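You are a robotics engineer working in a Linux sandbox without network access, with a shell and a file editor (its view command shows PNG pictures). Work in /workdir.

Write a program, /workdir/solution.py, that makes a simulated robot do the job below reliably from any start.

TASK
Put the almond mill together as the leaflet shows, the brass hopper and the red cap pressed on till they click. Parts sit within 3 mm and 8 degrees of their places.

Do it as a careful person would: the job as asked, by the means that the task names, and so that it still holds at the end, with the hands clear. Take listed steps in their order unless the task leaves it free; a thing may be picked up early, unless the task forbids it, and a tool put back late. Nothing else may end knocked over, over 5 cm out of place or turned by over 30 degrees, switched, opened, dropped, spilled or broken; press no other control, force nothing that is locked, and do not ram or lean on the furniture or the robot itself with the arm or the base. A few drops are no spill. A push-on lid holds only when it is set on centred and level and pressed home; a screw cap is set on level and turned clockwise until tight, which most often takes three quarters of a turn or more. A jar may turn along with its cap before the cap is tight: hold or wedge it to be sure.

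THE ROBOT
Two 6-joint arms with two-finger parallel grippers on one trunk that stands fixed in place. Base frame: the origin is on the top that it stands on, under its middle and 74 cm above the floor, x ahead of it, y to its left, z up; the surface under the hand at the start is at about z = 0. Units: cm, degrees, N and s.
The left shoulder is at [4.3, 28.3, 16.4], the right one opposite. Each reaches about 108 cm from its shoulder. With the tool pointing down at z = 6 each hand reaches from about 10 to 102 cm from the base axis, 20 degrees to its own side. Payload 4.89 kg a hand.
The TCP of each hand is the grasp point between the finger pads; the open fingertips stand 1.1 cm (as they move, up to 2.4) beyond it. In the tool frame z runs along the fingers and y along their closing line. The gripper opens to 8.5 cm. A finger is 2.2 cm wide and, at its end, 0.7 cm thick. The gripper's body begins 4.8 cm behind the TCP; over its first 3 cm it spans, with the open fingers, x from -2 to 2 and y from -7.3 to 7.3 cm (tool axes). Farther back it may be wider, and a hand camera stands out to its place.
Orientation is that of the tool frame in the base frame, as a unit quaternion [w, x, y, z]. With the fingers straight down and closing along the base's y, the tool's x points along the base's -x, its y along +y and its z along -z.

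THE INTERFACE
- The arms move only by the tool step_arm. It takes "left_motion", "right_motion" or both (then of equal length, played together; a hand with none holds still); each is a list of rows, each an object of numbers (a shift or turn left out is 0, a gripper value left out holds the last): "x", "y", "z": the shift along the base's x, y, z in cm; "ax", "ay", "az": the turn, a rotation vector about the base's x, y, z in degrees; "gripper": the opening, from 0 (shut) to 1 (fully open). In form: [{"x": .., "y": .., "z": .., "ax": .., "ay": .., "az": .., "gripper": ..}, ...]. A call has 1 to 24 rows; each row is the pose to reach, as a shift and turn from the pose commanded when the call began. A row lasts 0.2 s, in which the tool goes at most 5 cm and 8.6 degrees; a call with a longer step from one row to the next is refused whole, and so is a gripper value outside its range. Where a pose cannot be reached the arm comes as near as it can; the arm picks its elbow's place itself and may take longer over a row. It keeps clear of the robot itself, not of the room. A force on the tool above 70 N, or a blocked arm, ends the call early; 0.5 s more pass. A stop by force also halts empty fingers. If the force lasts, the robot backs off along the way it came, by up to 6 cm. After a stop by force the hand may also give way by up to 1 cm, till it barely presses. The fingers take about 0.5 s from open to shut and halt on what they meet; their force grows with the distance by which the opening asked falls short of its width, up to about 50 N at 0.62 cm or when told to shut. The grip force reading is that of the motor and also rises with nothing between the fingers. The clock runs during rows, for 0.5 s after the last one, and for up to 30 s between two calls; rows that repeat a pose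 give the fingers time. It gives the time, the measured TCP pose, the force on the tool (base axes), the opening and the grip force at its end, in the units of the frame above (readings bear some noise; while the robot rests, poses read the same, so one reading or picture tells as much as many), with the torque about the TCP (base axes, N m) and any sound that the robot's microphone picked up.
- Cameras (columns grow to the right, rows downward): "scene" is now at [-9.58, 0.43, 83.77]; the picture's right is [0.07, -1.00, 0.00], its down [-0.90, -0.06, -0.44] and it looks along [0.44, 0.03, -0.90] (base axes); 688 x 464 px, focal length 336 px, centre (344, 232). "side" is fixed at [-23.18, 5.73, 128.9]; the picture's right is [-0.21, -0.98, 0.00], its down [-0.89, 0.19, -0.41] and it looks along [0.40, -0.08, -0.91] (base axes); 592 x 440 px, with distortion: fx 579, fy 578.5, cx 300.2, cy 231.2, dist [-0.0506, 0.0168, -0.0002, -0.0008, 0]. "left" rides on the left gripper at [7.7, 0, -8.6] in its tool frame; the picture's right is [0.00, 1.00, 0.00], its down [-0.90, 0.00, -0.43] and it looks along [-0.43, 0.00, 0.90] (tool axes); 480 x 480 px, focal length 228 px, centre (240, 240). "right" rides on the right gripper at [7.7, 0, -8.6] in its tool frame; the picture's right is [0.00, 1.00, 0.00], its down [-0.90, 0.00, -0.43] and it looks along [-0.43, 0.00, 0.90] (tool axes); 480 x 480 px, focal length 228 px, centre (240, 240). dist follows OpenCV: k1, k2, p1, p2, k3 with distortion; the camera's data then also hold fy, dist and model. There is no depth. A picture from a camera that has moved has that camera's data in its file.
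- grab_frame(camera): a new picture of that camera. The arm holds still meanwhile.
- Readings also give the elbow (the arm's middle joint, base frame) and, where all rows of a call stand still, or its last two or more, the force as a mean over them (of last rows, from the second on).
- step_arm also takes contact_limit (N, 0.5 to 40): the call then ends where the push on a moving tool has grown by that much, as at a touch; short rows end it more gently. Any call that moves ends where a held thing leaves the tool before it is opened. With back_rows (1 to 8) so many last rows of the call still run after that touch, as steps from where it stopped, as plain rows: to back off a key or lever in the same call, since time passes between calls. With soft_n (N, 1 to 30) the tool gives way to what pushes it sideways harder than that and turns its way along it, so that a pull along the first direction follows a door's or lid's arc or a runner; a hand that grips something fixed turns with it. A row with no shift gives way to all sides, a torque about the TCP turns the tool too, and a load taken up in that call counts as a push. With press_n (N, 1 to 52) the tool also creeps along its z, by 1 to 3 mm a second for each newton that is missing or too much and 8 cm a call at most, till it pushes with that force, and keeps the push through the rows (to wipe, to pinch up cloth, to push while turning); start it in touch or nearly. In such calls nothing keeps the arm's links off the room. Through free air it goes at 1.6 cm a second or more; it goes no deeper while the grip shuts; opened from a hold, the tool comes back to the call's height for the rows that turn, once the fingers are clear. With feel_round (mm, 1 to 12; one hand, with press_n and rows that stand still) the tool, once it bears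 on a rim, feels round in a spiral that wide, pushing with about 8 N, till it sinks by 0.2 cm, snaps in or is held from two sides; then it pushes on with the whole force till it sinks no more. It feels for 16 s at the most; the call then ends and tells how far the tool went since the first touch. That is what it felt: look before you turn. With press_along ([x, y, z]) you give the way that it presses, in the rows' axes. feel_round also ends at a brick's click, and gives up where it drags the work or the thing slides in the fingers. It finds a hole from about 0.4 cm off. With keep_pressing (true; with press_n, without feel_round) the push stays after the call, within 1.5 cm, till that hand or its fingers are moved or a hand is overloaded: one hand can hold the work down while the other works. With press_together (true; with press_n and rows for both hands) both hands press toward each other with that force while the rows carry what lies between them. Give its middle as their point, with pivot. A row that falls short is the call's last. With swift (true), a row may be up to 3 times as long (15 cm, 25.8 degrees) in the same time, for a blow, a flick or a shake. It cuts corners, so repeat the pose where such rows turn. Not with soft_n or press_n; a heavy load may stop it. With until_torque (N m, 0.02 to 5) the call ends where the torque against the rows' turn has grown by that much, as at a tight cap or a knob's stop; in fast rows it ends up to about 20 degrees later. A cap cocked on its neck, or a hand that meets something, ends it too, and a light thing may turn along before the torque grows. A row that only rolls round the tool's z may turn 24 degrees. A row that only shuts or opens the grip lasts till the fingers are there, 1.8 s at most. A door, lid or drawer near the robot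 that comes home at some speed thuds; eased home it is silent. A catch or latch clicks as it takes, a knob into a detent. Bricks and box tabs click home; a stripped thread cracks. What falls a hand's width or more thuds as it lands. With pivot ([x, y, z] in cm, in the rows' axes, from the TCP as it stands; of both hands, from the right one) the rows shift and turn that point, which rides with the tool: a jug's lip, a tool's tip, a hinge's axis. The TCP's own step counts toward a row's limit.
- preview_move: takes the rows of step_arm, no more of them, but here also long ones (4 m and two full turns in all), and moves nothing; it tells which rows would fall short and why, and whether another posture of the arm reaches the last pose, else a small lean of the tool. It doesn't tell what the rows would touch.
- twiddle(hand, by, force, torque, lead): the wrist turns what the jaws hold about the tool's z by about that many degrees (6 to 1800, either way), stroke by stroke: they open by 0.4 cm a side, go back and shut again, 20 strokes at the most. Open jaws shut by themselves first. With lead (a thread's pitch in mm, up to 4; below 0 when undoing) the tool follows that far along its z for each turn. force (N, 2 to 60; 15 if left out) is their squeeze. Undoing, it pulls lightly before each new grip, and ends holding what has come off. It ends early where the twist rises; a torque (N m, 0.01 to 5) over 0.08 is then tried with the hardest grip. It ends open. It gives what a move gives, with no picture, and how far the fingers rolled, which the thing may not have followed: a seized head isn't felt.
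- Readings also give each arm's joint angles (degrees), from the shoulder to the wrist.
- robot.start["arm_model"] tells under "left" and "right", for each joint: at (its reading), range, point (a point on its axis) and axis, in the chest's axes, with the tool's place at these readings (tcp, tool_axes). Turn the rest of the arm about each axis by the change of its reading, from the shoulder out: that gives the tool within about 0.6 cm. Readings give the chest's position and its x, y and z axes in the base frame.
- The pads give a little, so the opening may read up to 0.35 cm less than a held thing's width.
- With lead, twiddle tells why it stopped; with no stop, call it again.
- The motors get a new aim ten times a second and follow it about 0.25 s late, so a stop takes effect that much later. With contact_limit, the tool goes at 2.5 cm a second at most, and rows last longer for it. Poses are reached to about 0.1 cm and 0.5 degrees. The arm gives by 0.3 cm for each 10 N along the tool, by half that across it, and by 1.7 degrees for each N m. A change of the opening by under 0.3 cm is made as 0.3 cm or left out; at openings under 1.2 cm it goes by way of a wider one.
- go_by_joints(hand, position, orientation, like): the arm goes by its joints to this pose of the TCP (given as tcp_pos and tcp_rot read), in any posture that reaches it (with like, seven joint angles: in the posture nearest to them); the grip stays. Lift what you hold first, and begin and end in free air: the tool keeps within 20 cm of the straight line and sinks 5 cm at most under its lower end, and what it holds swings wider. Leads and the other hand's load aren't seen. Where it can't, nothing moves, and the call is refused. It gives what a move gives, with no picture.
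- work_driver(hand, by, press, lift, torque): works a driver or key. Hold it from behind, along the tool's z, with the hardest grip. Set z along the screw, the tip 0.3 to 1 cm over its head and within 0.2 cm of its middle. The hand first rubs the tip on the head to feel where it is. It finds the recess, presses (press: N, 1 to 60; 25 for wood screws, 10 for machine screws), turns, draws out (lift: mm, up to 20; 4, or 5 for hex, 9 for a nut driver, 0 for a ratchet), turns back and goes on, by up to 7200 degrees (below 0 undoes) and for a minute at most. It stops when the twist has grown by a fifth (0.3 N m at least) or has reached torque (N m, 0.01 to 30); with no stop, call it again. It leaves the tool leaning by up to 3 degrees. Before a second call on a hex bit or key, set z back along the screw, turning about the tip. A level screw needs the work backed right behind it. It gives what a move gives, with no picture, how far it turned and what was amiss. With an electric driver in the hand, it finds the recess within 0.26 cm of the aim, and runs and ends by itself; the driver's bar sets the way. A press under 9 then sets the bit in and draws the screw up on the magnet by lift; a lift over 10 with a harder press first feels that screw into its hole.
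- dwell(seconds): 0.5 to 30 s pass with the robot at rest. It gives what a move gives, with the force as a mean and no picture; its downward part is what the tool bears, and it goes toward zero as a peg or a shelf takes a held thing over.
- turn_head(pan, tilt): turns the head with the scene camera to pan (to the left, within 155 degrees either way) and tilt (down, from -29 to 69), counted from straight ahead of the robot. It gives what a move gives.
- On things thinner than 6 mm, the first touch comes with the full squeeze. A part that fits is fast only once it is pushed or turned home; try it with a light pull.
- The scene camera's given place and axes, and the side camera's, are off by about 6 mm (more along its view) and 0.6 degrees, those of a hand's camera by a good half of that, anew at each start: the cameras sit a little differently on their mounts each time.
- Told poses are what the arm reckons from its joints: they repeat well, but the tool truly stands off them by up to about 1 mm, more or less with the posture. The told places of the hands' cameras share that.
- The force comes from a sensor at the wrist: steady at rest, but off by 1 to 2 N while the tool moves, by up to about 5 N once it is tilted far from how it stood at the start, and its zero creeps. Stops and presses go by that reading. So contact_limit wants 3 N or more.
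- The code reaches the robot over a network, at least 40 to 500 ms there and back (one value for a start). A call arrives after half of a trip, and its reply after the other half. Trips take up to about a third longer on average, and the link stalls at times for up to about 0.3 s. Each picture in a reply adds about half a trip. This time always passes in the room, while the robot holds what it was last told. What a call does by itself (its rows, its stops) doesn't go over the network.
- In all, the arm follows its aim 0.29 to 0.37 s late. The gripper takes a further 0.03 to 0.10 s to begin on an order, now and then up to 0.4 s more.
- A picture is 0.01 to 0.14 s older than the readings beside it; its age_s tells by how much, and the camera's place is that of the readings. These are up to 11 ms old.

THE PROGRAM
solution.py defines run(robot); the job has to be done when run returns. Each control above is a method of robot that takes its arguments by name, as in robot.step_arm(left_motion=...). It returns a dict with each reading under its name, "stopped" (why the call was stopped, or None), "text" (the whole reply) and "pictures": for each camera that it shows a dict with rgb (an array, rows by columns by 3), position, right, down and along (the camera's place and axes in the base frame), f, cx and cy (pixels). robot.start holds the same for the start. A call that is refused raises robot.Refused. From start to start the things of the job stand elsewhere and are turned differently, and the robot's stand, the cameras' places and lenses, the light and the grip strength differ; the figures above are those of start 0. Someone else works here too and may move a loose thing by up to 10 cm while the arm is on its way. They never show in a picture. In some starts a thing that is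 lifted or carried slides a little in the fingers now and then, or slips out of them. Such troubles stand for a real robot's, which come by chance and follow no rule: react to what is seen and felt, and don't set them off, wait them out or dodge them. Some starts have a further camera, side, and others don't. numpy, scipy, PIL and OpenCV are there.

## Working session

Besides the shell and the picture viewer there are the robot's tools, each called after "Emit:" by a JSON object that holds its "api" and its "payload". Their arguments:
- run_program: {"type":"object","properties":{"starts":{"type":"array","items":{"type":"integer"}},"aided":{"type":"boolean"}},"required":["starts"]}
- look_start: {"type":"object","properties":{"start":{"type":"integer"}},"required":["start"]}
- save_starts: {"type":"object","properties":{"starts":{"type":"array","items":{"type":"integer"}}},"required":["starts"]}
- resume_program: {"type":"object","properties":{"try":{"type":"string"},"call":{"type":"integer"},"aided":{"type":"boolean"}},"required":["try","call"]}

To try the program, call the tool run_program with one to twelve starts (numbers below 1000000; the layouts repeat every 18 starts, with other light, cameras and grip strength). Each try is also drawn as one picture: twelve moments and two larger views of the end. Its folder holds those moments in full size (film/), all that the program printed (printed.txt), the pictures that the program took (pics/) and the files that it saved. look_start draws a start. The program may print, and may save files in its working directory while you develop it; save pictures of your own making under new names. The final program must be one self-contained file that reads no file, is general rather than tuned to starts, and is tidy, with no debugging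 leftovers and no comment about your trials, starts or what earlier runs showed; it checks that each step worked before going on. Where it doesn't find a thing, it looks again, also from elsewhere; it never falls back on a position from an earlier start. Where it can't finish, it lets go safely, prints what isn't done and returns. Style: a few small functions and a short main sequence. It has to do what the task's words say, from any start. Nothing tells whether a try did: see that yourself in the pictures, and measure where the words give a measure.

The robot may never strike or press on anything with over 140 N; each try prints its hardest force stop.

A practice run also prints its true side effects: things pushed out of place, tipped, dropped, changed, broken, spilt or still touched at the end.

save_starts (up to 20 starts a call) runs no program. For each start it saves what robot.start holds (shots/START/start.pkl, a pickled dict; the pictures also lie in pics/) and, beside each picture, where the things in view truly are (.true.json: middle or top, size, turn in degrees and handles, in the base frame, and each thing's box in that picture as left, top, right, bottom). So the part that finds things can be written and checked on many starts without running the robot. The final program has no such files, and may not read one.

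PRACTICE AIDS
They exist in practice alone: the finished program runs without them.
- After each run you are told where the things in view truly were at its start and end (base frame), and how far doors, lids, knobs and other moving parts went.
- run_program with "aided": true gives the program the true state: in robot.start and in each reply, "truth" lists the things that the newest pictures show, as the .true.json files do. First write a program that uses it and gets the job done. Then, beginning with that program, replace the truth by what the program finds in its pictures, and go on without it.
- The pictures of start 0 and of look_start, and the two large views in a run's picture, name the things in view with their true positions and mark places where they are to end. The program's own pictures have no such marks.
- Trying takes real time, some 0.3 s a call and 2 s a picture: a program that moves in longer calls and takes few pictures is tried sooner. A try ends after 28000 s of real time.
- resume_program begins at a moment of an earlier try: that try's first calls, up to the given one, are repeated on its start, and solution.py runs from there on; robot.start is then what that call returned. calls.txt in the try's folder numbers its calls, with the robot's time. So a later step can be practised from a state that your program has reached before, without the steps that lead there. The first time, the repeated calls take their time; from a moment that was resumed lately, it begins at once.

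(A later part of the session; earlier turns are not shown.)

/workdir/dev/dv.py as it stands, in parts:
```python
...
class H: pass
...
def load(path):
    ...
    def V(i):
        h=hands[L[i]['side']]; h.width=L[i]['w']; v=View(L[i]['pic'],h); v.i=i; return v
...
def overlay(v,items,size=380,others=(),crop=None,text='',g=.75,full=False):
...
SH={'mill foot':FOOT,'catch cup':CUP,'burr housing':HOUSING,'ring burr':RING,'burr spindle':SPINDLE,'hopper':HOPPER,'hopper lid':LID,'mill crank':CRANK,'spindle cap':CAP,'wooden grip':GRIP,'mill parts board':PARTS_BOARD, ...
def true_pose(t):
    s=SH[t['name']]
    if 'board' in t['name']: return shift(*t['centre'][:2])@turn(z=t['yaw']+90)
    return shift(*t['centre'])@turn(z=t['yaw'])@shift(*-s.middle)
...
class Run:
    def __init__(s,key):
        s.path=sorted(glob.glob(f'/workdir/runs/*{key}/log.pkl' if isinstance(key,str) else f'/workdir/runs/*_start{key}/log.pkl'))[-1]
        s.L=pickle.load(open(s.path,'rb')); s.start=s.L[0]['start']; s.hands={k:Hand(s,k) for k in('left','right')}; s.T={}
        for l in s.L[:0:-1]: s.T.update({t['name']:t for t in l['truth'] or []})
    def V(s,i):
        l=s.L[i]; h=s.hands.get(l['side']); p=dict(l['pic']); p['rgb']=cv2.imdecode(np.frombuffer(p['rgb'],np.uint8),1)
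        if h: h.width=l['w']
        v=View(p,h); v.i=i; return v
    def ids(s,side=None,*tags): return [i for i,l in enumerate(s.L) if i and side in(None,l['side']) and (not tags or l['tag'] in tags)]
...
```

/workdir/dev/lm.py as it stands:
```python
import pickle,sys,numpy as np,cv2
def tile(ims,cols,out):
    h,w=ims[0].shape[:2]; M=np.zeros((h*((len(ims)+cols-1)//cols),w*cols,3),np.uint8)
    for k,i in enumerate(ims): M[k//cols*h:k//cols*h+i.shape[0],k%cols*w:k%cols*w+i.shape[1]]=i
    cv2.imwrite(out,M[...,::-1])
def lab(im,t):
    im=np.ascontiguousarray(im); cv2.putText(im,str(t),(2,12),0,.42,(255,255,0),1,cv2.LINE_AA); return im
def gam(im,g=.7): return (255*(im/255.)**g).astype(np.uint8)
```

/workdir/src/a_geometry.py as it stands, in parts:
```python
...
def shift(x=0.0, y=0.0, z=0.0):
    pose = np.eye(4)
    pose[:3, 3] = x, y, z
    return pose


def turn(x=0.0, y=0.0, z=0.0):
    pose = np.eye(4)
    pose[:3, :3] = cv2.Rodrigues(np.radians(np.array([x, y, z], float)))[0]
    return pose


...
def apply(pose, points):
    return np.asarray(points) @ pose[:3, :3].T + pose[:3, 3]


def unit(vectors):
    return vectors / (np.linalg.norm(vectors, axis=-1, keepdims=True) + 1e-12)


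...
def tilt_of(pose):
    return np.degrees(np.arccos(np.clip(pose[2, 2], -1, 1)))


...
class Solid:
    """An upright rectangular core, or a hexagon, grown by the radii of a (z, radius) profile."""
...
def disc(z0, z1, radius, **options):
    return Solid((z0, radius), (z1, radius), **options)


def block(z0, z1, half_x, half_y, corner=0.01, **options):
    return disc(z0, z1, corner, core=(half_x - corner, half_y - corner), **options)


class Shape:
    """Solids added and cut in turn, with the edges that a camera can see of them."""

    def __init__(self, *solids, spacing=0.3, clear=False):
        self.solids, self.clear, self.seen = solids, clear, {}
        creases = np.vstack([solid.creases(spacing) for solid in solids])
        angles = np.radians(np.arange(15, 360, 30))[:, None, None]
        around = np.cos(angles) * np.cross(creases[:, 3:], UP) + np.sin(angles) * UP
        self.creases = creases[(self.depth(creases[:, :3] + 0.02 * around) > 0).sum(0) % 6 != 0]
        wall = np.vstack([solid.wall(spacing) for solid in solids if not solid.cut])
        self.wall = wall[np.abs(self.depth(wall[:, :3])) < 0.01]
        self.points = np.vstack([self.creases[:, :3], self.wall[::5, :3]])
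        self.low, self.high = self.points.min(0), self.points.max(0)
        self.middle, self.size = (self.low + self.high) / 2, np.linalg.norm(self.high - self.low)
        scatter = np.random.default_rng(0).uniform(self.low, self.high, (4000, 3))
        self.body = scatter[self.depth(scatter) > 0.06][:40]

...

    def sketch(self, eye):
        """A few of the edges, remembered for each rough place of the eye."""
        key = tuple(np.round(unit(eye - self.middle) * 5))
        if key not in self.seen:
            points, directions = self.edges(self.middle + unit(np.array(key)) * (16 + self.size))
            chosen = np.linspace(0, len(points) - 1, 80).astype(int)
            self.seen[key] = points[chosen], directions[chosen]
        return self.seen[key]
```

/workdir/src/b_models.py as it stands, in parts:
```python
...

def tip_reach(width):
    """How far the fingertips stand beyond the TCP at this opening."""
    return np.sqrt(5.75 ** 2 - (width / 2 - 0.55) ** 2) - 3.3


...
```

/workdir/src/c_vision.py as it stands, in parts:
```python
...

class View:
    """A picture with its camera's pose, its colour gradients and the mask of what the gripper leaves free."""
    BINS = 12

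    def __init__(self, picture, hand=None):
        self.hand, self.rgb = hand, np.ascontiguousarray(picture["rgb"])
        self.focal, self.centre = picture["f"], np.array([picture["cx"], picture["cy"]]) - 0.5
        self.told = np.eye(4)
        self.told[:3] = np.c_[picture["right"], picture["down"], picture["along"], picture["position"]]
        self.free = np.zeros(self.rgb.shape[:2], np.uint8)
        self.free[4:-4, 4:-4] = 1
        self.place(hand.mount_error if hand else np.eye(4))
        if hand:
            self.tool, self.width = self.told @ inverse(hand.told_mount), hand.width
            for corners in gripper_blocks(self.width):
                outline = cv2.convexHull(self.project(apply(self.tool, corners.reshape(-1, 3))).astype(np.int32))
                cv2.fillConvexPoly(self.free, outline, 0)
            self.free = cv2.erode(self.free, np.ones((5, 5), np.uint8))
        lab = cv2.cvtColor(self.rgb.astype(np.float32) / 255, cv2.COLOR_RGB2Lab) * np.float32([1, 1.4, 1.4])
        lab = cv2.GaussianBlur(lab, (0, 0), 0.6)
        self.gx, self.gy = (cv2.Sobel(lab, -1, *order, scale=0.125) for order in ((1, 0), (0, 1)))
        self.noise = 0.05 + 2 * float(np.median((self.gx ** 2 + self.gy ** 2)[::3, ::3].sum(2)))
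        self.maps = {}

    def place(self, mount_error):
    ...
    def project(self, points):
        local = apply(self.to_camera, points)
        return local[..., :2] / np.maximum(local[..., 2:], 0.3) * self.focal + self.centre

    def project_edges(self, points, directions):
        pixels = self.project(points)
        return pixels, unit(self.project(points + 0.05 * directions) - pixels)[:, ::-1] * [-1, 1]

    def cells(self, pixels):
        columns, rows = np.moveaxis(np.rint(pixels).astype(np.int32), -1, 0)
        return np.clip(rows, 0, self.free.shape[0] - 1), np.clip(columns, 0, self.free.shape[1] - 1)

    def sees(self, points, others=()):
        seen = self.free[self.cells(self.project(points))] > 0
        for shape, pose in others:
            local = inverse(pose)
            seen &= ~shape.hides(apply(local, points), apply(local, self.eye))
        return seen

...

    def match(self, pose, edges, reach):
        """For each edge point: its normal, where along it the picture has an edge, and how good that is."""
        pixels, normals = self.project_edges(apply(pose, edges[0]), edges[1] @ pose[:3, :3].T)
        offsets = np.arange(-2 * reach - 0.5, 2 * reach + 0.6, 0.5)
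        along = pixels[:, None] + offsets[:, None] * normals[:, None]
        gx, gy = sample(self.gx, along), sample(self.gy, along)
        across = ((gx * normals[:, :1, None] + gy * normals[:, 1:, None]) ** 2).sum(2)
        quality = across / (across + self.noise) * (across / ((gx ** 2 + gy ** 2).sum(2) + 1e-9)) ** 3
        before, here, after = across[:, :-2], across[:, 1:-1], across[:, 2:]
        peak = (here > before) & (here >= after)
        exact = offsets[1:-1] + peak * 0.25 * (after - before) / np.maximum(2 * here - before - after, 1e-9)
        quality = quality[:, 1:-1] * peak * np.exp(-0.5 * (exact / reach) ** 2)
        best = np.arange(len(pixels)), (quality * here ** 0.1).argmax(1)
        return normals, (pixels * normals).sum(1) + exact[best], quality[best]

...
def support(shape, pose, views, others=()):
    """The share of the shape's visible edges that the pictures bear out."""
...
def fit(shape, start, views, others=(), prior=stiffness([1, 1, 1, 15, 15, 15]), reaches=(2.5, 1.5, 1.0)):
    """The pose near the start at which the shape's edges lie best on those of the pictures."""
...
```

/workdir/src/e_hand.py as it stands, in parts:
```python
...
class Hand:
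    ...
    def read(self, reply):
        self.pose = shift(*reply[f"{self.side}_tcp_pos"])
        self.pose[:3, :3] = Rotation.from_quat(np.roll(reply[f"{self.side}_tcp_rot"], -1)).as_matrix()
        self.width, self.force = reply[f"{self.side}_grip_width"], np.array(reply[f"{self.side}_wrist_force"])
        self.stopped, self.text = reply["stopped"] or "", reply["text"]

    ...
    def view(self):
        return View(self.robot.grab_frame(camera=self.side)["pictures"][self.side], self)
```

View /workdir/start0/pics/000_scene.png

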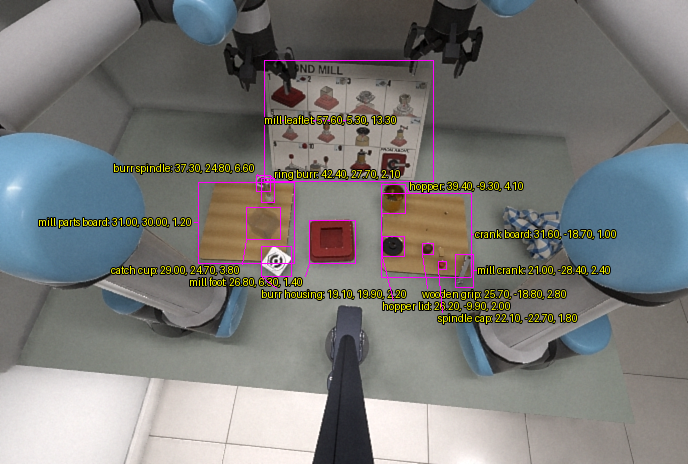

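```bash
cd /workdir/dev && cat > sv.py <<'E'
from dv import *
ims=[]
for s in map(int,sys.argv[1:]):
    R=Run(s)
    for side in('left','right'):
        for i in R.ids(side,'survey'): ims.append(lab(R.V(i).rgb.copy(),f'{s} {i}'))
tile(ims,3,'/tmp/a.png')
E
python3 sv.py 108 121; python3 - <<'E'
import sys; sys.path.insert(0,'/workdir/dev')
from dv import *
R=Run(108); print(R.start.keys()); print(R.T)
print(R.start['arm_model'])
E
```

```text
dict_keys(['stopped', 'text', 'clock', 'left_tcp_pos', 'left_tcp_rot', 'left_wrist_force', 'left_torque', 'left_grip_width', 'left_grip_force', 'left_joint angles', 'left_elbow', 'right_tcp_pos', 'right_tcp_rot', 'right_wrist_force', 'right_torque', 'right_grip_width', 'right_grip_force', 'right_joint angles', 'right_elbow', 'chest position', 'chest axes', 'head pan, tilt', 'truth', 'pictures', 'arm_model'])
{'mill foot': {'name': 'mill foot', 'centre': [26.8, 6.3, 1.4], 'size': [12.0, 12.0, 2.7], 'yaw': -173.0, 'tilt': 0, 'foot_top_z': [0.0, 2.7]}, 'catch cup': {'name': 'catch cup', 'centre': [29.0, 24.7, 3.8], 'size': [5.8, 5.8, 5.5], 'yaw': 66.0, 'tilt': 0, 'foot_top_z': [1.0, 6.5]}, 'burr housing': {'name': 'burr housing', 'centre': [19.1, 19.9, 2.2], 'size': [5.8, 5.8, 2.5], 'yaw': -30.0, 'tilt': 17, 'foot_top_z': [-0.2, 4.5]}, 'ring burr': {'name': 'ring burr', 'centre': [42.4, 27.7, 2.1], 'size': [3.7, 4.3, 2.2], 'yaw': 43.0, 'tilt': 0, 'foot_top_z': [1.0, 3.2]}, 'burr spindle': {'name': 'burr spindle', 'centre': [37.3, 24.8, 6.6], 'size': [2.4, 2.4, 10.8], 'yaw': -87.0, 'tilt': 0, 'foot_top_z': [1.2, 12.0]}, 'hopper lid': {'name': 'hopper lid', 'centre': [26.2, -9.9, 2.0], 'size': [5.7, 5.7, 2.0], 'yaw': -169.0, 'tilt': 0, 'foot_top_z': [1.0, 3.0]}, 'mill crank': {'name': 'mill crank', 'centre': [21.0, -28.4, 2.4], 'size':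 [9.1, 2.0, 3.6], 'yaw': 159.0, 'tilt': 10, 'foot_top_z': [-0.2, 5.0]}, 'wooden grip': {'name': 'wooden grip', 'centre': [25.7, -18.8, 2.8], 'size': [2.6, 2.6, 3.6], 'yaw': 175.0, 'tilt': 0, 'foot_top_z': [1.0, 4.6]}, 'hopper': {'name': 'hopper', 'centre': [39.4, -9.3, 4.1], 'size': [5.7, 5.7, 6.2], 'yaw': 144.0, 'tilt': 0, 'foot_top_z': [1.0, 7.2]}, 'spindle cap': {'name': 'spindle cap', 'centre': [22.1, -22.7, 1.8], 'size': [1.8, 1.8, 1.5], 'yaw': -98.0, 'tilt': 0, 'foot_top_z': [1.0, 2.5]}, 'crank board': {'name': 'crank board', 'centre': [31.6, -18.7, 1.0], 'size': [23.0, 24.0, 1.9], 'yaw': -89.0, 'tilt': 0, 'foot_top_z': [0.0, 1.9]}, 'mill parts board': {'name': 'mill parts board', 'centre': [31.0, 30.0, 1.2], 'size': [23.0, 24.0, 2.4], 'yaw': -87.0, 'tilt': 0, 'foot_top_z': [0.0, 2.4]}, 'mill leaflet': {'name': 'mill leaflet', 'centre': [57.6, 5.3, 13.3], 'size': [42.0, 19.3, 26.5], 'yaw': -89.0, 'tilt': 0, 'foot_top_z': [0.0, 26.5]}, 'napkin': {'name': 'napkin', 'centre': [33.6, -48.8, 3.2], 'corners': [[26.4, -55.5, 2.2], [36.8, -59.0, 1.4], [40.5, -41.0, 1.5], [27.6, -44.6, 2.8]], 'top_z': 8.8, 'own_corners': [[34.8, -41.5, 0.0], [39.9, -49.2, 0.4], [32.7, -56.8, 0.1], [29.3, -49.5, 3.5]], 'lies_open': 0.19}}
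{'left': {'at': [1.25, 2.99, 0.0, 94.53, 97.48, 89.99, 1.34], 'range': [[-170.0, 170.0], [-95.0, 112.0], [0.0, 0.0], [2.0, 164.0], [-66.0, 273.0], [-170.0, 170.0], [-175.0, 175.0]], 'point': [[6.0, 42.0, 0.0], [5.7, 28.2, 0.0], [5.7, 28.2, 0.0], [8.2, 41.25, 42.45], [47.06, 40.41, 37.31], [46.78, 27.71, 37.31], [56.77, 27.49, 27.3]], 'axis': [[0.0, 0.0, -1.0], [0.0217, 0.9998, 0.0], [0.0, 0.0, 0.0], [0.0217, 0.9998, 0.0], [-0.0217, -0.9998, 0.0], [0.9998, -0.0217, -0.0008], [0.0008, 0.0002, 1.0]], 'slides': [False, False, False, False, False, False, False], 'tcp': [56.76, 27.49, 13.1], 'tool_axes': [[-1.0, -0.0017, 0.0008], [-0.0017, 1.0, -0.0001], [-0.0008, -0.0002, -1.0]]}, 'right': {'at': [10.23, 1.31, 0.0, 98.55, 99.84, 89.93, 10.22], 'range': [[-170.0, 170.0], [-95.0, 112.0], [0.0, 0.0], [2.0, 164.0], [-66.0, 273.0], [-170.0, 170.0], [-175.0, 175.0]], 'point': [[6.0, -42.0, 0.0], [3.55, -28.42, 0.0], [3.55, -28.42, 0.0], [6.83, -41.14, 42.49], [44.84, -34.28, 35.78], [42.59, -21.78, 35.78], [52.42, -20.0, 25.78]], 'axis': [[0.0, 0.0, 1.0], [-0.1775, 0.9841, 0.0], [0.0, 0.0, 0.0], [-0.1775, 0.9841, 0.0], [0.1775, -0.9841, 0.0], [-0.9841, -0.1775, 0.0004], [-0.0006, 0.0011, -1.0]], 'slides': [False, False, False, False, False, False, False], 'tcp': [52.41, -19.98, 11.57], 'tool_axes': [[-1.0, 0.0, 0.0006], [0.0, 1.0, 0.0011], [-0.0006, 0.0011, -1.0]]}}
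```

View /tmp/a.png

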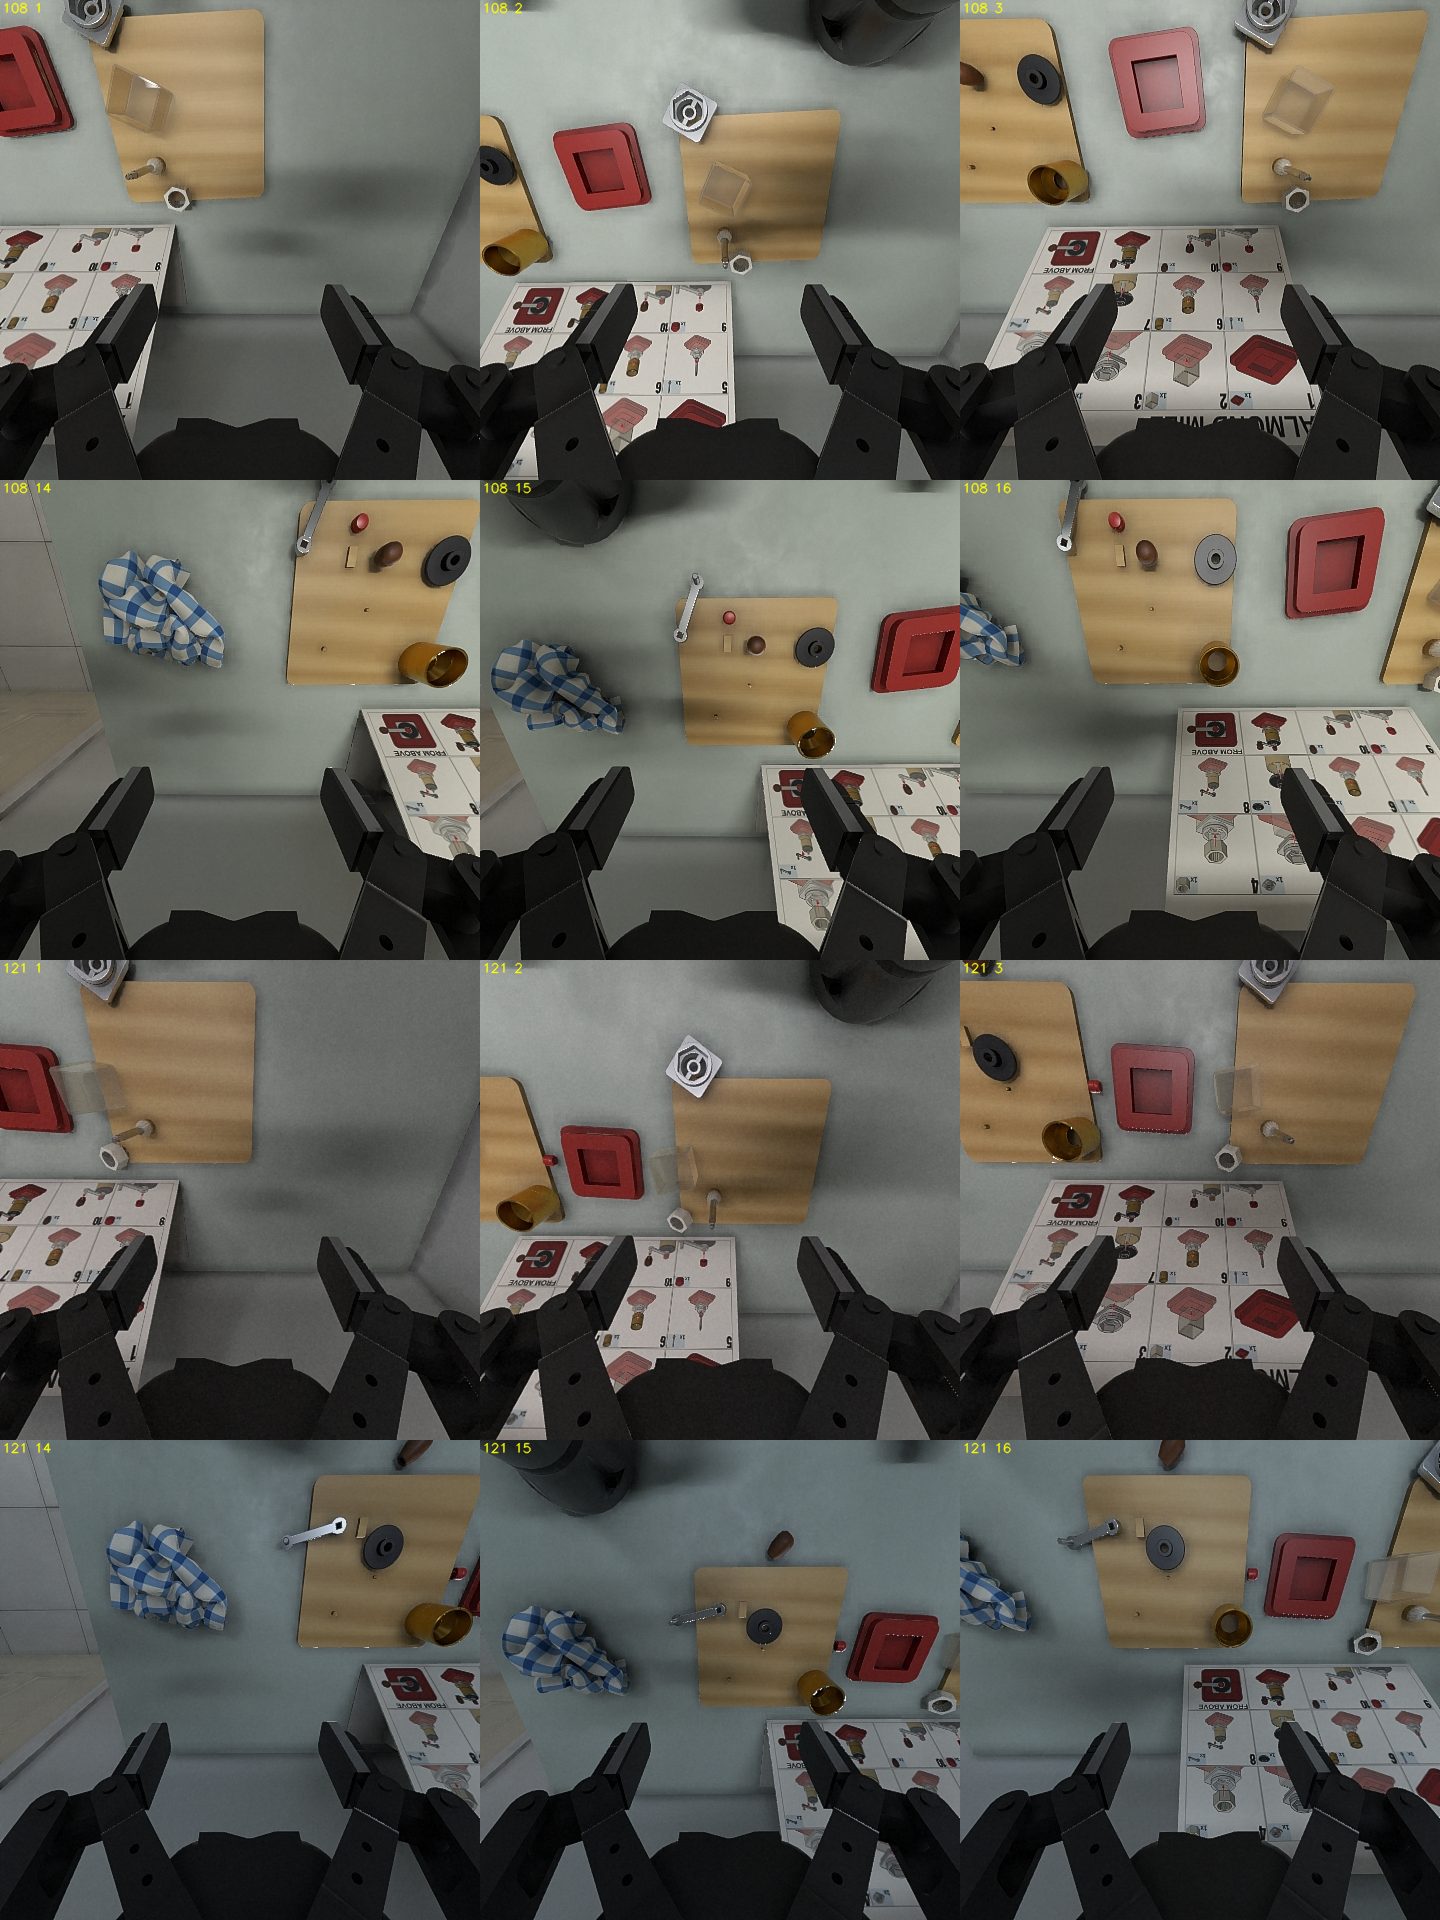

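```bash
cd /workdir && python3 - <<'E'
import re
p='src/b_models.py'; s=open(p).read()
a=s.index('FOOT = '); b=s.index('def tip_reach')
s=s[:a]+'''FOOT = Shape(block(0, 1.1, 6, 6, 1.5), block(1.1, 2.7, 5.25, 5.25, 1.4), block(1.2, 2.7, 3, 3, cut=True),
             period=90, spacing=0.6)
CUP = Shape(block(0, 5.5, 2.9, 2.9, 0.3), block(0.35, 5.5, 2.6, 2.6, cut=True), period=90, spacing=0.4, clear=True)
HOUSING = Shape(block(0, 0.8, 2.5, 2.5, 0.3), block(0.8, 1.3, 2.9, 2.9, 0.5), disc(1.3, 2.5, 2.49),
                disc(1.3, 2.5, 1.93, hexagon=True, cut=True), disc(0, 1.3, 1.7, cut=True),
                block(0, 1.3, 1.8, 0.3), disc(0, 1.3, 0.92), disc(0, 1.3, 0.58, cut=True), period=180)
RING = Shape(disc(0, 2.2, 1.85, hexagon=True), disc(0, 2.2, 1.38, cut=True), period=60, spacing=0.2)
SPINDLE = Shape(disc(0, 8.8, 0.5), Solid((1.2, 1.23), (3.2, 0.73)), block(8.8, 10, 0.35, 0.35),
                disc(10, 10.8, 0.3), period=90, spacing=0.2)
HOPPER = Shape(disc(0, 6.2, 2.85), disc(0, 2.3, 2.6, cut=True), Solid((2.3, 1.45), (3.8, 2.6), (6.2, 2.6), cut=True))
LID = Shape(disc(0, 0.6, 2.5), Solid((0.6, 2.85), (0.9, 2.85), (1.15, 1.09)), disc(1.15, 2, 1.09),
            disc(0, 0.6, 2.2, cut=True), disc(0.6, 2, 0.58, cut=True), spacing=0.25)
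CRANK = Shape(disc(0, 1.2, 1), block(0.7, 1.1, 3.6, 0.6, at=(3.6, 0)), disc(0.7, 1.1, 0.9, at=(7.2, 0)),
              disc(1.1, 3.6, 0.38, at=(7.2, 0)), block(0, 1.2, 0.42, 0.42, cut=True), period=360, spacing=0.25)
CAP = Shape(Solid((0, 0.88), (1.25, 0.88), (1.5, 0.7)), disc(0, 1, 0.37, cut=True), spacing=0.12)
GRIP = Shape(Solid((0, 0.8), (1.4, 1.25), (2.6, 1.3), (3.1, 1.18), (3.35, 0.93), (3.52, 0.55), (3.6, 0.01)),
             disc(0, 2.6, 0.47, cut=True), spacing=0.1)
PARTS_BOARD = Shape(block(0, 1, 12, 11.5, 1.5), disc(1, 2.4, 1.1, at=(6, -5.5)), period=360, spacing=1)
CRANK_BOARD = Shape(block(0, 1, 12, 11.5, 1.5), block(1, 1.7, 1.25, 0.6, at=(-6, -4)),
                    disc(1, 1.9, 0.25, at=(0, -0.5)), disc(1, 1.9, 0.35, at=(5.5, -6)), period=360, spacing=1)
LEAFLET = Shape(block(-0.3, 0, 15, 21), period=180, spacing=1.5)
PAD = Shape(block(0, 0.68, 1.1, 1.875, 0.5), spacing=0.15)


'''+s[b:]
open(p,'w').write(s)
p='src/a_geometry.py'; s=open(p).read()
s=s.replace('''    def __init__(self, *solids, spacing=0.3, clear=False):
        self.solids, self.clear, self.seen = solids, clear, {}''','''    def __init__(self, *solids, period=0, spacing=0.3, clear=False, tint=None):
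        self.solids, self.period, self.clear, self.tint, self.seen = solids, period, clear, tint, {}''')
a=s.index('    def sketch')
s=s[:a]+'''    def sketches(self, eyes):
        """A few of the edges for each eye, as rows of point and direction."""
        keys = list(map(tuple, np.round(unit(eyes - self.middle) * 4).tolist()))
        for key in set(keys) - set(self.seen):
            edges = np.hstack(self.edges(self.middle + unit(np.array(key)) * (20 + self.size)))
            self.seen[key] = edges[np.linspace(0, len(edges) - 1, 80).astype(int)]
        return np.array([self.seen[key] for key in keys])
'''
open(p,'w').write(s)
E
cat > dev/col.py <<'E'
from dv import *
C=pickle.load(open('cal1.pkl','rb')); D={}
for s in C:
    R=Run(s)
    for side,h in R.hands.items():
        h.mount_error=C[s][side][0]
        for n in SH:
            t=R.T[n]; I=R.ids(side,'foot' if n=='mill foot' else 'survey' if 'board' in n else n)
            if t['tilt'] or not I: continue
            p=true_pose(t); p[2,3]=t['foot_top_z'][0]
            for i in I+R.ids(side,'survey')[1:2]:
                v=R.V(i); L=np.log(cv2.GaussianBlur(v.rgb,(0,0),1).astype(np.float32)+3); ch=np.dstack([L[...,0]-L[...,1],L[...,1]-L[...,2],L[...,1]])
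                w=np.median(ch[v.free==0],0); P=apply(p,SH[n].body); P=P[v.sees(P)]
                D.setdefault(n,[]).append(ch[v.cells(v.project(P))]-w)
                if n=='mill foot':
                    D.setdefault('white',[]).append(w[None])
                    if i not in I: D.setdefault('table',[]).append(ch[10:90:8,20:460:40].reshape(-1,3)-w)
for n,d in D.items():
    d=np.vstack(d); print(f'{n:17}',len(d),*[np.percentile(d[:,k],[3,20,50,80,97]) for k in range(3)])
E
cd dev && OMP_NUM_THREADS=1 python3 col.py
```

```text
mill foot         4297 [0.35 0.69 1.   1.11 1.36] [-0.08 -0.04  0.01  0.06  0.12] [-0.66 -0.15  0.3   0.6   1.25]
white             108 [-0.08 -0.04  0.    0.03  0.07] [-0.04  0.    0.04  0.07  0.12] [3.04 3.22 3.3  3.43 3.58]
table             3960 [-0.07 -0.05 -0.04 -0.02  0.  ] [-0.01  0.    0.01  0.02  0.05] [0.04 0.87 1.57 1.7  1.82]
catch cup         1437 [-0.01  0.06  0.15  0.18  0.22] [0.04 0.11 0.21 0.27 0.35] [0.96 1.09 1.24 1.38 1.54]
ring burr         1080 [-0.01  0.02  0.04  0.1   0.16] [-0.01  0.01  0.04  0.13  0.23] [0.44 0.93 1.34 1.75 1.95]
burr spindle      2160 [0.03 0.06 0.11 0.16 0.2 ] [0.04 0.07 0.16 0.29 0.37] [0.78 1.   1.17 1.36 1.64]
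mill parts board  3344 [0.04 0.16 0.18 0.2  0.23] [0.02 0.26 0.33 0.36 0.41] [0.86 1.16 1.37 1.53 1.68]
crank board       3739 [0.06 0.17 0.2  0.23 0.45] [0.02 0.29 0.35 0.4  1.38] [0.25 1.15 1.38 1.52 1.66]
hopper            1679 [0.11 0.28 0.41 0.53 0.65] [0.28 0.62 1.13 1.72 2.25] [-0.25  0.13  0.63  0.99  1.34]
hopper lid        1440 [-0.03 -0.    0.01  0.04  0.14] [-0.1  -0.08 -0.06 -0.02  0.17] [-0.49 -0.17  0.43  0.91  1.26]
spindle cap       1680 [0.39 0.64 0.94 1.14 1.27] [-0.05  0.    0.06  0.23  0.39] [-0.17  0.04  0.37  0.78  1.3 ]
wooden grip       1680 [0.17 0.27 0.34 0.41 0.45] [0.06 0.15 0.25 0.35 0.46] [0.   0.22 0.48 0.73 1.06]
burr housing      1680 [-0.03  0.    0.02  0.04  0.11] [-0.08 -0.06 -0.04 -0.02  0.08] [0.57 1.01 1.46 1.92 2.19]
mill crank        600 [-0.04 -0.01  0.03  0.07  0.13] [-0.07 -0.05 -0.02  0.03  0.16] [0.62 0.85 1.1  1.73 2.26]
```

```bash
cd /workdir && python3 - <<'E'
p='src/b_models.py'; s=open(p).read()
a=s.index('FOOT = '); b=s.index('def tip_reach')
s=s[:a]+'''# Tints are ranges of log(red / green), log(green / blue) and log(green), measured against the grey gripper.
ANY = (-9, -9, -9), (9, 9, 9)
RED = (0.45, -0.3, -9), (9, 0.3, 9)
WOOD = (0.12, 0.2, 0.5), (0.28, 0.48, 9)
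BRASS = (0.1, 0.52, -9), (0.9, 9, 9)
BROWN = (0.24, 0.04, -9), (0.52, 0.45, 1.1)
STEEL = (-0.015, -0.15, 0.2), (0.13, 0.15, 9)
BLACK = (-0.04, -0.15, -9), (0.1, 0.0, 1.5)
PAPER = (-0.01, -0.05, 0.9), (0.1, 0.13, 9)

FOOT = Shape(RED, block(0, 1.1, 6, 6, 1.5), block(1.1, 2.7, 5.25, 5.25, 1.4), block(1.2, 2.7, 3, 3, cut=True),
             period=90, spacing=0.6)
CUP = Shape(ANY, block(0, 5.5, 2.9, 2.9, 0.3), block(0.35, 5.5, 2.6, 2.6, cut=True), period=90, clear=True)
HOUSING = Shape(STEEL, block(0, 0.8, 2.5, 2.5, 0.3), block(0.8, 1.3, 2.9, 2.9, 0.5), disc(1.3, 2.5, 2.49),
                disc(1.3, 2.5, 1.93, hexagon=True, cut=True), disc(0, 1.3, 1.7, cut=True),
                block(0, 1.3, 1.8, 0.3), disc(0, 1.3, 0.92), disc(0, 1.3, 0.58, cut=True), period=180)
RING = Shape(STEEL, disc(0, 2.2, 1.85, hexagon=True), disc(0, 2.2, 1.38, cut=True), period=60, spacing=0.2)
SPINDLE = Shape(ANY, disc(0, 8.8, 0.5), Solid((1.2, 1.23), (3.2, 0.73)), block(8.8, 10, 0.35, 0.35),
                disc(10, 10.8, 0.3), period=90, spacing=0.2)
HOPPER = Shape(BRASS, disc(0, 6.2, 2.85), disc(0, 2.3, 2.6, cut=True),
               Solid((2.3, 1.45), (3.8, 2.6), (6.2, 2.6), cut=True))
LID = Shape(BLACK, disc(0, 0.6, 2.5), Solid((0.6, 2.85), (0.9, 2.85), (1.15, 1.09)), disc(1.15, 2, 1.09),
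            disc(0, 0.6, 2.2, cut=True), disc(0.6, 2, 0.58, cut=True), spacing=0.25)
CRANK = Shape(STEEL, disc(0, 1.2, 1), block(0.7, 1.1, 3.6, 0.6, at=(3.6, 0)), disc(0.7, 1.1, 0.9, at=(7.2, 0)),
              disc(1.1, 3.6, 0.38, at=(7.2, 0)), block(0, 1.2, 0.42, 0.42, cut=True), period=360, spacing=0.25)
CAP = Shape(RED, Solid((0, 0.88), (1.25, 0.88), (1.5, 0.7)), disc(0, 1, 0.37, cut=True), spacing=0.12)
GRIP = Shape(BROWN, Solid((0, 0.8), (1.4, 1.25), (2.6, 1.3), (3.1, 1.18), (3.35, 0.93), (3.52, 0.55), (3.6, 0.01)),
             disc(0, 2.6, 0.47, cut=True), spacing=0.1)
PARTS_BOARD = Shape(WOOD, block(0, 1, 12, 11.5, 1.5), disc(1, 2.4, 1.1, at=(6, -5.5)), period=360, spacing=1)
CRANK_BOARD = Shape(WOOD, block(0, 1, 12, 11.5, 1.5), block(1, 1.7, 1.25, 0.6, at=(-6, -4)),
                    disc(1, 1.9, 0.25, at=(0, -0.5)), disc(1, 1.9, 0.35, at=(5.5, -6)), period=360, spacing=1)
LEAFLET = Shape(PAPER, block(-0.3, 0, 15, 21), period=180, spacing=1.5)
PAD = Shape(ANY, block(0, 0.68, 1.1, 1.875, 0.5), spacing=0.15)


'''+s[b:]
open(p,'w').write(s)
p='src/a_geometry.py'; s=open(p).read()
s=s.replace("def __init__(self, *solids, period=0, spacing=0.3, clear=False, tint=None):","def __init__(self, tint, *solids, period=0, spacing=0.3, clear=False):")
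open(p,'w').write(s)
p='src/c_vision.py'; s=open(p).read()
s=s.replace('''        self.maps = {}
''','''        tints = np.log(cv2.GaussianBlur(self.rgb, (0, 0), 1) + np.float32(3))
        tints[..., :2], tints[..., 2] = -np.diff(tints), tints[..., 1].copy()
        self.tints = tints - np.median(tints[self.free == 0], 0)
        self.maps = {}
''')
s=s.replace('''    def match(self''','''    def edge_maps(self, tolerance):
        """For each edge direction, how much more such an edge shows near each pixel than in its surroundings."""
        if tolerance not in self.maps:
            rows, columns = np.mgrid[-3:4, -3:4]
            strength, layers = (self.gx ** 2 + self.gy ** 2).sum(2), []
            spread = cv2.getStructuringElement(cv2.MORPH_ELLIPSE, (2 * tolerance + 1,) * 2)
            for angle in np.arange(self.BINS) * np.pi / self.BINS:
                cos, sin = float(np.cos(angle)), float(np.sin(angle))
                line = np.exp(-4 * (columns * cos + rows * sin) ** 2 - (rows ** 2 + columns ** 2) / 6)
                across = (cv2.filter2D(self.gx * cos + self.gy * sin, -1, line / line.sum()) ** 2).sum(2)
                purity = across / (cv2.filter2D(strength, -1, line / line.sum()) + 1e-6)
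                quality = cv2.dilate(across / (across + self.noise) * purity ** 4 * self.free, spread)
                layers.append(cv2.GaussianBlur(quality, (0, 0), 0.7 * tolerance) - 0.8 * cv2.blur(quality, (41, 41)))
            self.maps[tolerance] = (np.array(layers) * self.free * 100).astype(np.int8)
        return self.maps[tolerance]

    def rate(self, shape, poses, offsets, tolerance):
        """How well the picture shows the shape at each of the poses, shifted by each of the small offsets."""
        rotations, origins = poses[:, :3, :3].swapaxes(1, 2), poses[:, None, :3, 3]
        sketches = shape.sketches(np.einsum("nij,nj->ni", rotations, self.eye - origins[:, 0]))
        pixels, normals = self.project_edges(sketches[..., :3] @ rotations + origins, sketches[..., 3:] @ rotations)
        bins = np.rint(np.arctan2(normals[..., 1], normals[..., 0]) * self.BINS / np.pi).astype(int) % self.BINS
        middle = apply(poses[0], shape.middle)
        slides = np.rint(self.project(middle + offsets) - self.project(middle)).astype(int).clip(-70, 70)
        tinted = cv2.inRange(self.tints, *np.float64(shape.tint))[None] // 255 * self.free
        return (slid_means(self.edge_maps(tolerance), bins, pixels, slides) / 100
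                + 0.3 * slid_means(tinted, 0, self.project(shape.body @ rotations + origins), slides))

    def match(self''')
s=s.replace("- pixels)[:, ::-1] * [-1, 1]","- pixels)[..., ::-1] * [-1, 1]")
s=s.replace('''class View:''','''def slid_means(maps, layers, pixels, slides):
    """The mean of the maps over each row of pixels, for each slide of the whole row."""
    first, span = slides.min(0), np.ptp(slides, axis=0) + 1
    padded = np.pad(maps, [(0, 0), (span[1],) * 2, (span[0],) * 2])
    windows = np.lib.stride_tricks.sliding_window_view(padded, span[::-1], axis=(1, 2))
    corners = np.rint(pixels + first + span).astype(int).clip(0, np.array(windows.shape[2:0:-1]) - 1)
    sums = np.array([windows[layer, row[:, 1], row[:, 0]].sum(0, dtype=np.int16)
                     for layer, row in zip(np.broadcast_to(layers, pixels.shape[:2]), corners)])
    return sums[:, slides[:, 1] - first[1], slides[:, 0] - first[0]] / pixels.shape[1]


class View:''')
s+='''

def orientations(shape, tilts):
    """Orientations that cover these ranges of tilt finely enough for the shape's size."""
    step = min(20.0, 100 / shape.size)
    found = []
    for tilt in np.concatenate([np.linspace(low, high, round((high - low) / step) + 1) for low, high in tilts]):
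        for azimuth in np.linspace(0, 360, int(360 * np.sin(np.radians(tilt)) / step) + 1, endpoint=False):
            lean = turn(z=azimuth) @ turn(x=tilt) @ turn(z=-azimuth)
            found += [lean @ turn(z=yaw) for yaw in np.linspace(0, shape.period, int(shape.period / step) + 1, False)]
    return np.array(found)


def search(shape, views, rotations, spots, radius=3.0, tolerance=1, heights=(0, 0.5, 1)):
    """Rough poses of the shape resting within the radius of any of the spots, as (rating, pose), best first."""
    poses = rotations @ shift(*-shape.middle)
    poses[:, 2, 3] = -(poses[:, 2, :3] @ shape.points.T).min(1)
    grid = np.arange(-radius, radius + 0.1, 0.25)
    offsets, found = np.array(list(itertools.product(grid, grid, heights))), []
    for x, y in spots:
        here = shift(x, y) @ poses
        seeing = [view for view in views if view.sees(apply(here[0], shape.middle) + offsets[::37]).any()]
        if len(seeing) >= min(2, len(views)):
            ratings = sum(view.rate(shape, here, offsets, tolerance) for view in seeing) / (len(seeing) + 0.5)
            for index in np.argsort(-ratings.max(1))[:6]:
                found.append((ratings[index].max(), shift(*offsets[ratings[index].argmax()]) @ here[index]))
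    return sorted(found, key=lambda pair: -pair[0])
'''
open(p,'w').write(s)
E
cat > dev/loc1.py <<'E'
from dv import *
from multiprocessing import Pool
C=pickle.load(open('cal1.pkl','rb'))
PN=[n for n in SH if 'board' not in n and 'foot' not in n]
def job(s):
    R=Run(s); out={}; ims=[]
    for side,h in R.hands.items():
        h.mount_error=C[s][side][0]
        for n in PN:
            t=R.T[n]; I=R.ids(side,n); sh=SH[n]
            if not I: continue
            t0=time.time(); V=[R.V(i) for i in I]
            rot=orientations(sh,[(0,180)] if sh in(CAP,GRIP) else [(0,24)])
            F=search(sh,V,rot,[np.array(t['centre'][:2])+[.5,-.3]],1.5,2); t1=time.time()
            G=[fit(sh,p,V,reaches=(4,2.5,1.5,1)) for _,p in F]; S=[support(sh,p,V) for p in G]; k=np.argmax(S); p=G[k]
            out[n]=p; d=apply(p,sh.middle)-t['centre']
            if np.abs(d).max()>.17 or abs(tilt_of(p)-t['tilt'])>3 or S[k]<.45: print(s,n,len(rot),f'rate {F[0][0]:.2f}',np.array(S),d,round(tilt_of(p)),t['tilt'],f'{t1-t0:.1f} {time.time()-t1:.1f}')
            ims.append(overlay(V[0],[(sh,p)],200,text=f'{s} {S[k]:.2f}'))
    return s,out,ims
if __name__=='__main__':
    cv2.setNumThreads(1)
    O=Pool(2).map(job,range(108,126),1)
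    pickle.dump({s:o for s,o,_ in O},open('loc1.pkl','wb'))
    tile([i for o in O[:9] for i in o[2]],9,'/tmp/a.png'); tile([i for o in O[9:] for i in o[2]],9,'/tmp/b.png')
E
cd dev && time OMP_NUM_THREADS=1 python3 loc1.py
```

```text
111 spindle cap 108 rate 0.69 [0.55 0.61 0.55 0.72 0.56 0.72] [-0.04  0.01 -0.11] 170 180 0.2 0.1
115 mill crank 864 rate 0.54 [0.65 0.65 0.65 0.65 0.66 0.6 ] [ 0.08 -0.05  0.03] 3 0 0.3 0.2
116 mill crank 864 rate 0.51 [0.64 0.63 0.57 0.56 0.52 0.64] [ 0.02 -0.21  0.16] 5 6 0.3 0.2
116 spindle cap 108 rate 0.69 [0.7  0.68 0.69 0.68 0.71 0.58] [-0.01 -0.12  0.22] 4 0 0.2 0.1
120 catch cup 216 rate 0.37 [0.34 0.39 0.39 0.29 0.34 0.29] [-0.1  -0.08  0.02] 0 0 0.2 0.2
122 catch cup 216 rate 0.47 [0.43 0.43 0.43 0.43 0.43 0.43] [0.11 0.06 0.06] 16 17 0.2 0.2
124 hopper 24 rate 0.65 [0.7  0.72 0.72 0.48 0.73 0.51] [ 0.18 -0.   -0.1 ] 0 0 0.2 0.2
109 catch cup 216 rate 0.41 [0.44 0.28 0.44 0.44 0.44 0.3 ] [-0.07 -0.03  0.01] 1 0 0.3 0.2
110 catch cup 216 rate 0.46 [0.35 0.42 0.35 0.42 0.42 0.35] [ 0.14 -0.07  0.06] 16 17 0.2 0.2
110 ring burr 40 rate 0.60 [0.53 0.75 0.74 0.55 0.58 0.58] [ 0.19 -0.11 -0.02] 2 0 0.2 0.1
110 mill crank 864 rate 0.49 [0.65 0.65 0.65 0.61 0.61 0.52] [0.02 0.04 0.22] 4 6 0.3 0.2
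110 spindle cap 108 rate 0.65 [0.6  0.63 0.61 0.59 0.62 0.67] [ 0.17 -0.13 -0.41] 156 0 0.2 0.1
113 hopper lid 21 rate 0.62 [0.78 0.78 0.78 0.78 0.77 0.78] [-0.19 -0.05  0.02] 1 0 0.2 0.2
113 spindle cap 108 rate 0.69 [0.71 0.69 0.68 0.69 0.61 0.68] [-0.14 -0.04  0.19] 0 0 0.2 0.1
114 catch cup 216 rate 0.49 [0.45 0.45 0.45 0.39 0.45 0.36] [-0.01 -0.16  0.1 ] 17 18 0.2 0.2
114 spindle cap 108 rate 0.71 [0.58 0.73 0.52 0.57 0.47 0.77] [-0.07  0.09 -0.  ] 164 180 0.2 0.1
117 catch cup 216 rate 0.36 [0.36 0.36 0.36 0.36 0.36 0.22] [ 0.12  0.15 -0.01] 1 0 0.2 0.2
117 hopper 24 rate 0.58 [0.75 0.75 0.75 0.75 0.75 0.75] [-0.13 -0.23 -0.09] 15 16 0.2 0.2
117 hopper lid 21 rate 0.61 [0.78 0.79 0.79 0.79 0.78 0.79] [-0.08 -0.2   0.1 ] 1 0 0.2 0.2
117 mill crank 864 rate 0.48 [0.61 0.61 0.61 0.61 0.55 0.56] [-0.07 -0.21  0.18] 4 6 0.3 0.2
121 spindle cap 108 rate 0.60 [0.48 0.5  0.52 0.55 0.61 0.51] [-0.03 -0.27  0.06] 78 88 0.2 0.1
123 catch cup 216 rate 0.43 [0.45 0.45 0.3  0.3  0.31 0.43] [-0.06  0.06 -0.01] 0 0 0.2 0.2multiprocessing.pool.RemoteTraceback: 
"""
Traceback (most recent call last):
  File "/workdir/dev/loc1.py", line 14, in job
    F=search(sh,V,rot,[np.array(t['centre'][:2])+[.5,-.3]],1.5,2); t1=time.time()
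  File "/workdir/dev/../src/c_vision.py", line 182, in search
    ratings = sum(view.rate(shape, here, offsets, tolerance) for view in seeing) / (len(seeing) + 0.5)
              ~~~^^^^^^^^^^^^^^^^^^^^^^^^^^^^^^^^^^^^^^^^^^^^^^^^^^^^^^^^^^^^^^^
  File "/workdir/dev/../src/c_vision.py", line 182, in <genexpr>
    ratings = sum(view.rate(shape, here, offsets, tolerance) for view in seeing) / (len(seeing) + 0.5)
                  ~~~~~~~~~^^^^^^^^^^^^^^^^^^^^^^^^^^^^^^^^^
  File "/workdir/dev/../src/c_vision.py", line 96, in rate
    sketches = shape.sketches(np.einsum("nij,nj->ni", rotations, self.eye - origins[:, 0]))
  File "/workdir/dev/../src/a_geometry.py", line 185, in sketches
    self.seen[key] = edges[np.linspace(0, len(edges) - 1, 80).astype(int)]
                     ~~~~~^^^^^^^^^^^^^^^^^^^^^^^^^^^^^^^^^^^^^^^^^^^^^^^^
IndexError: index 0 is out of bounds for axis 0 with size 0
"""

The above exception was the direct cause of the following exception:

Traceback (most recent call last):
  File "/workdir/dev/loc1.py", line 22, in <module>
    O=Pool(2).map(job,range(108,126),1)
IndexError: index 0 is out of bounds for axis 0 with size 0

real	0m31.879s
user	1m2.313s
sys	0m0.568s
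```

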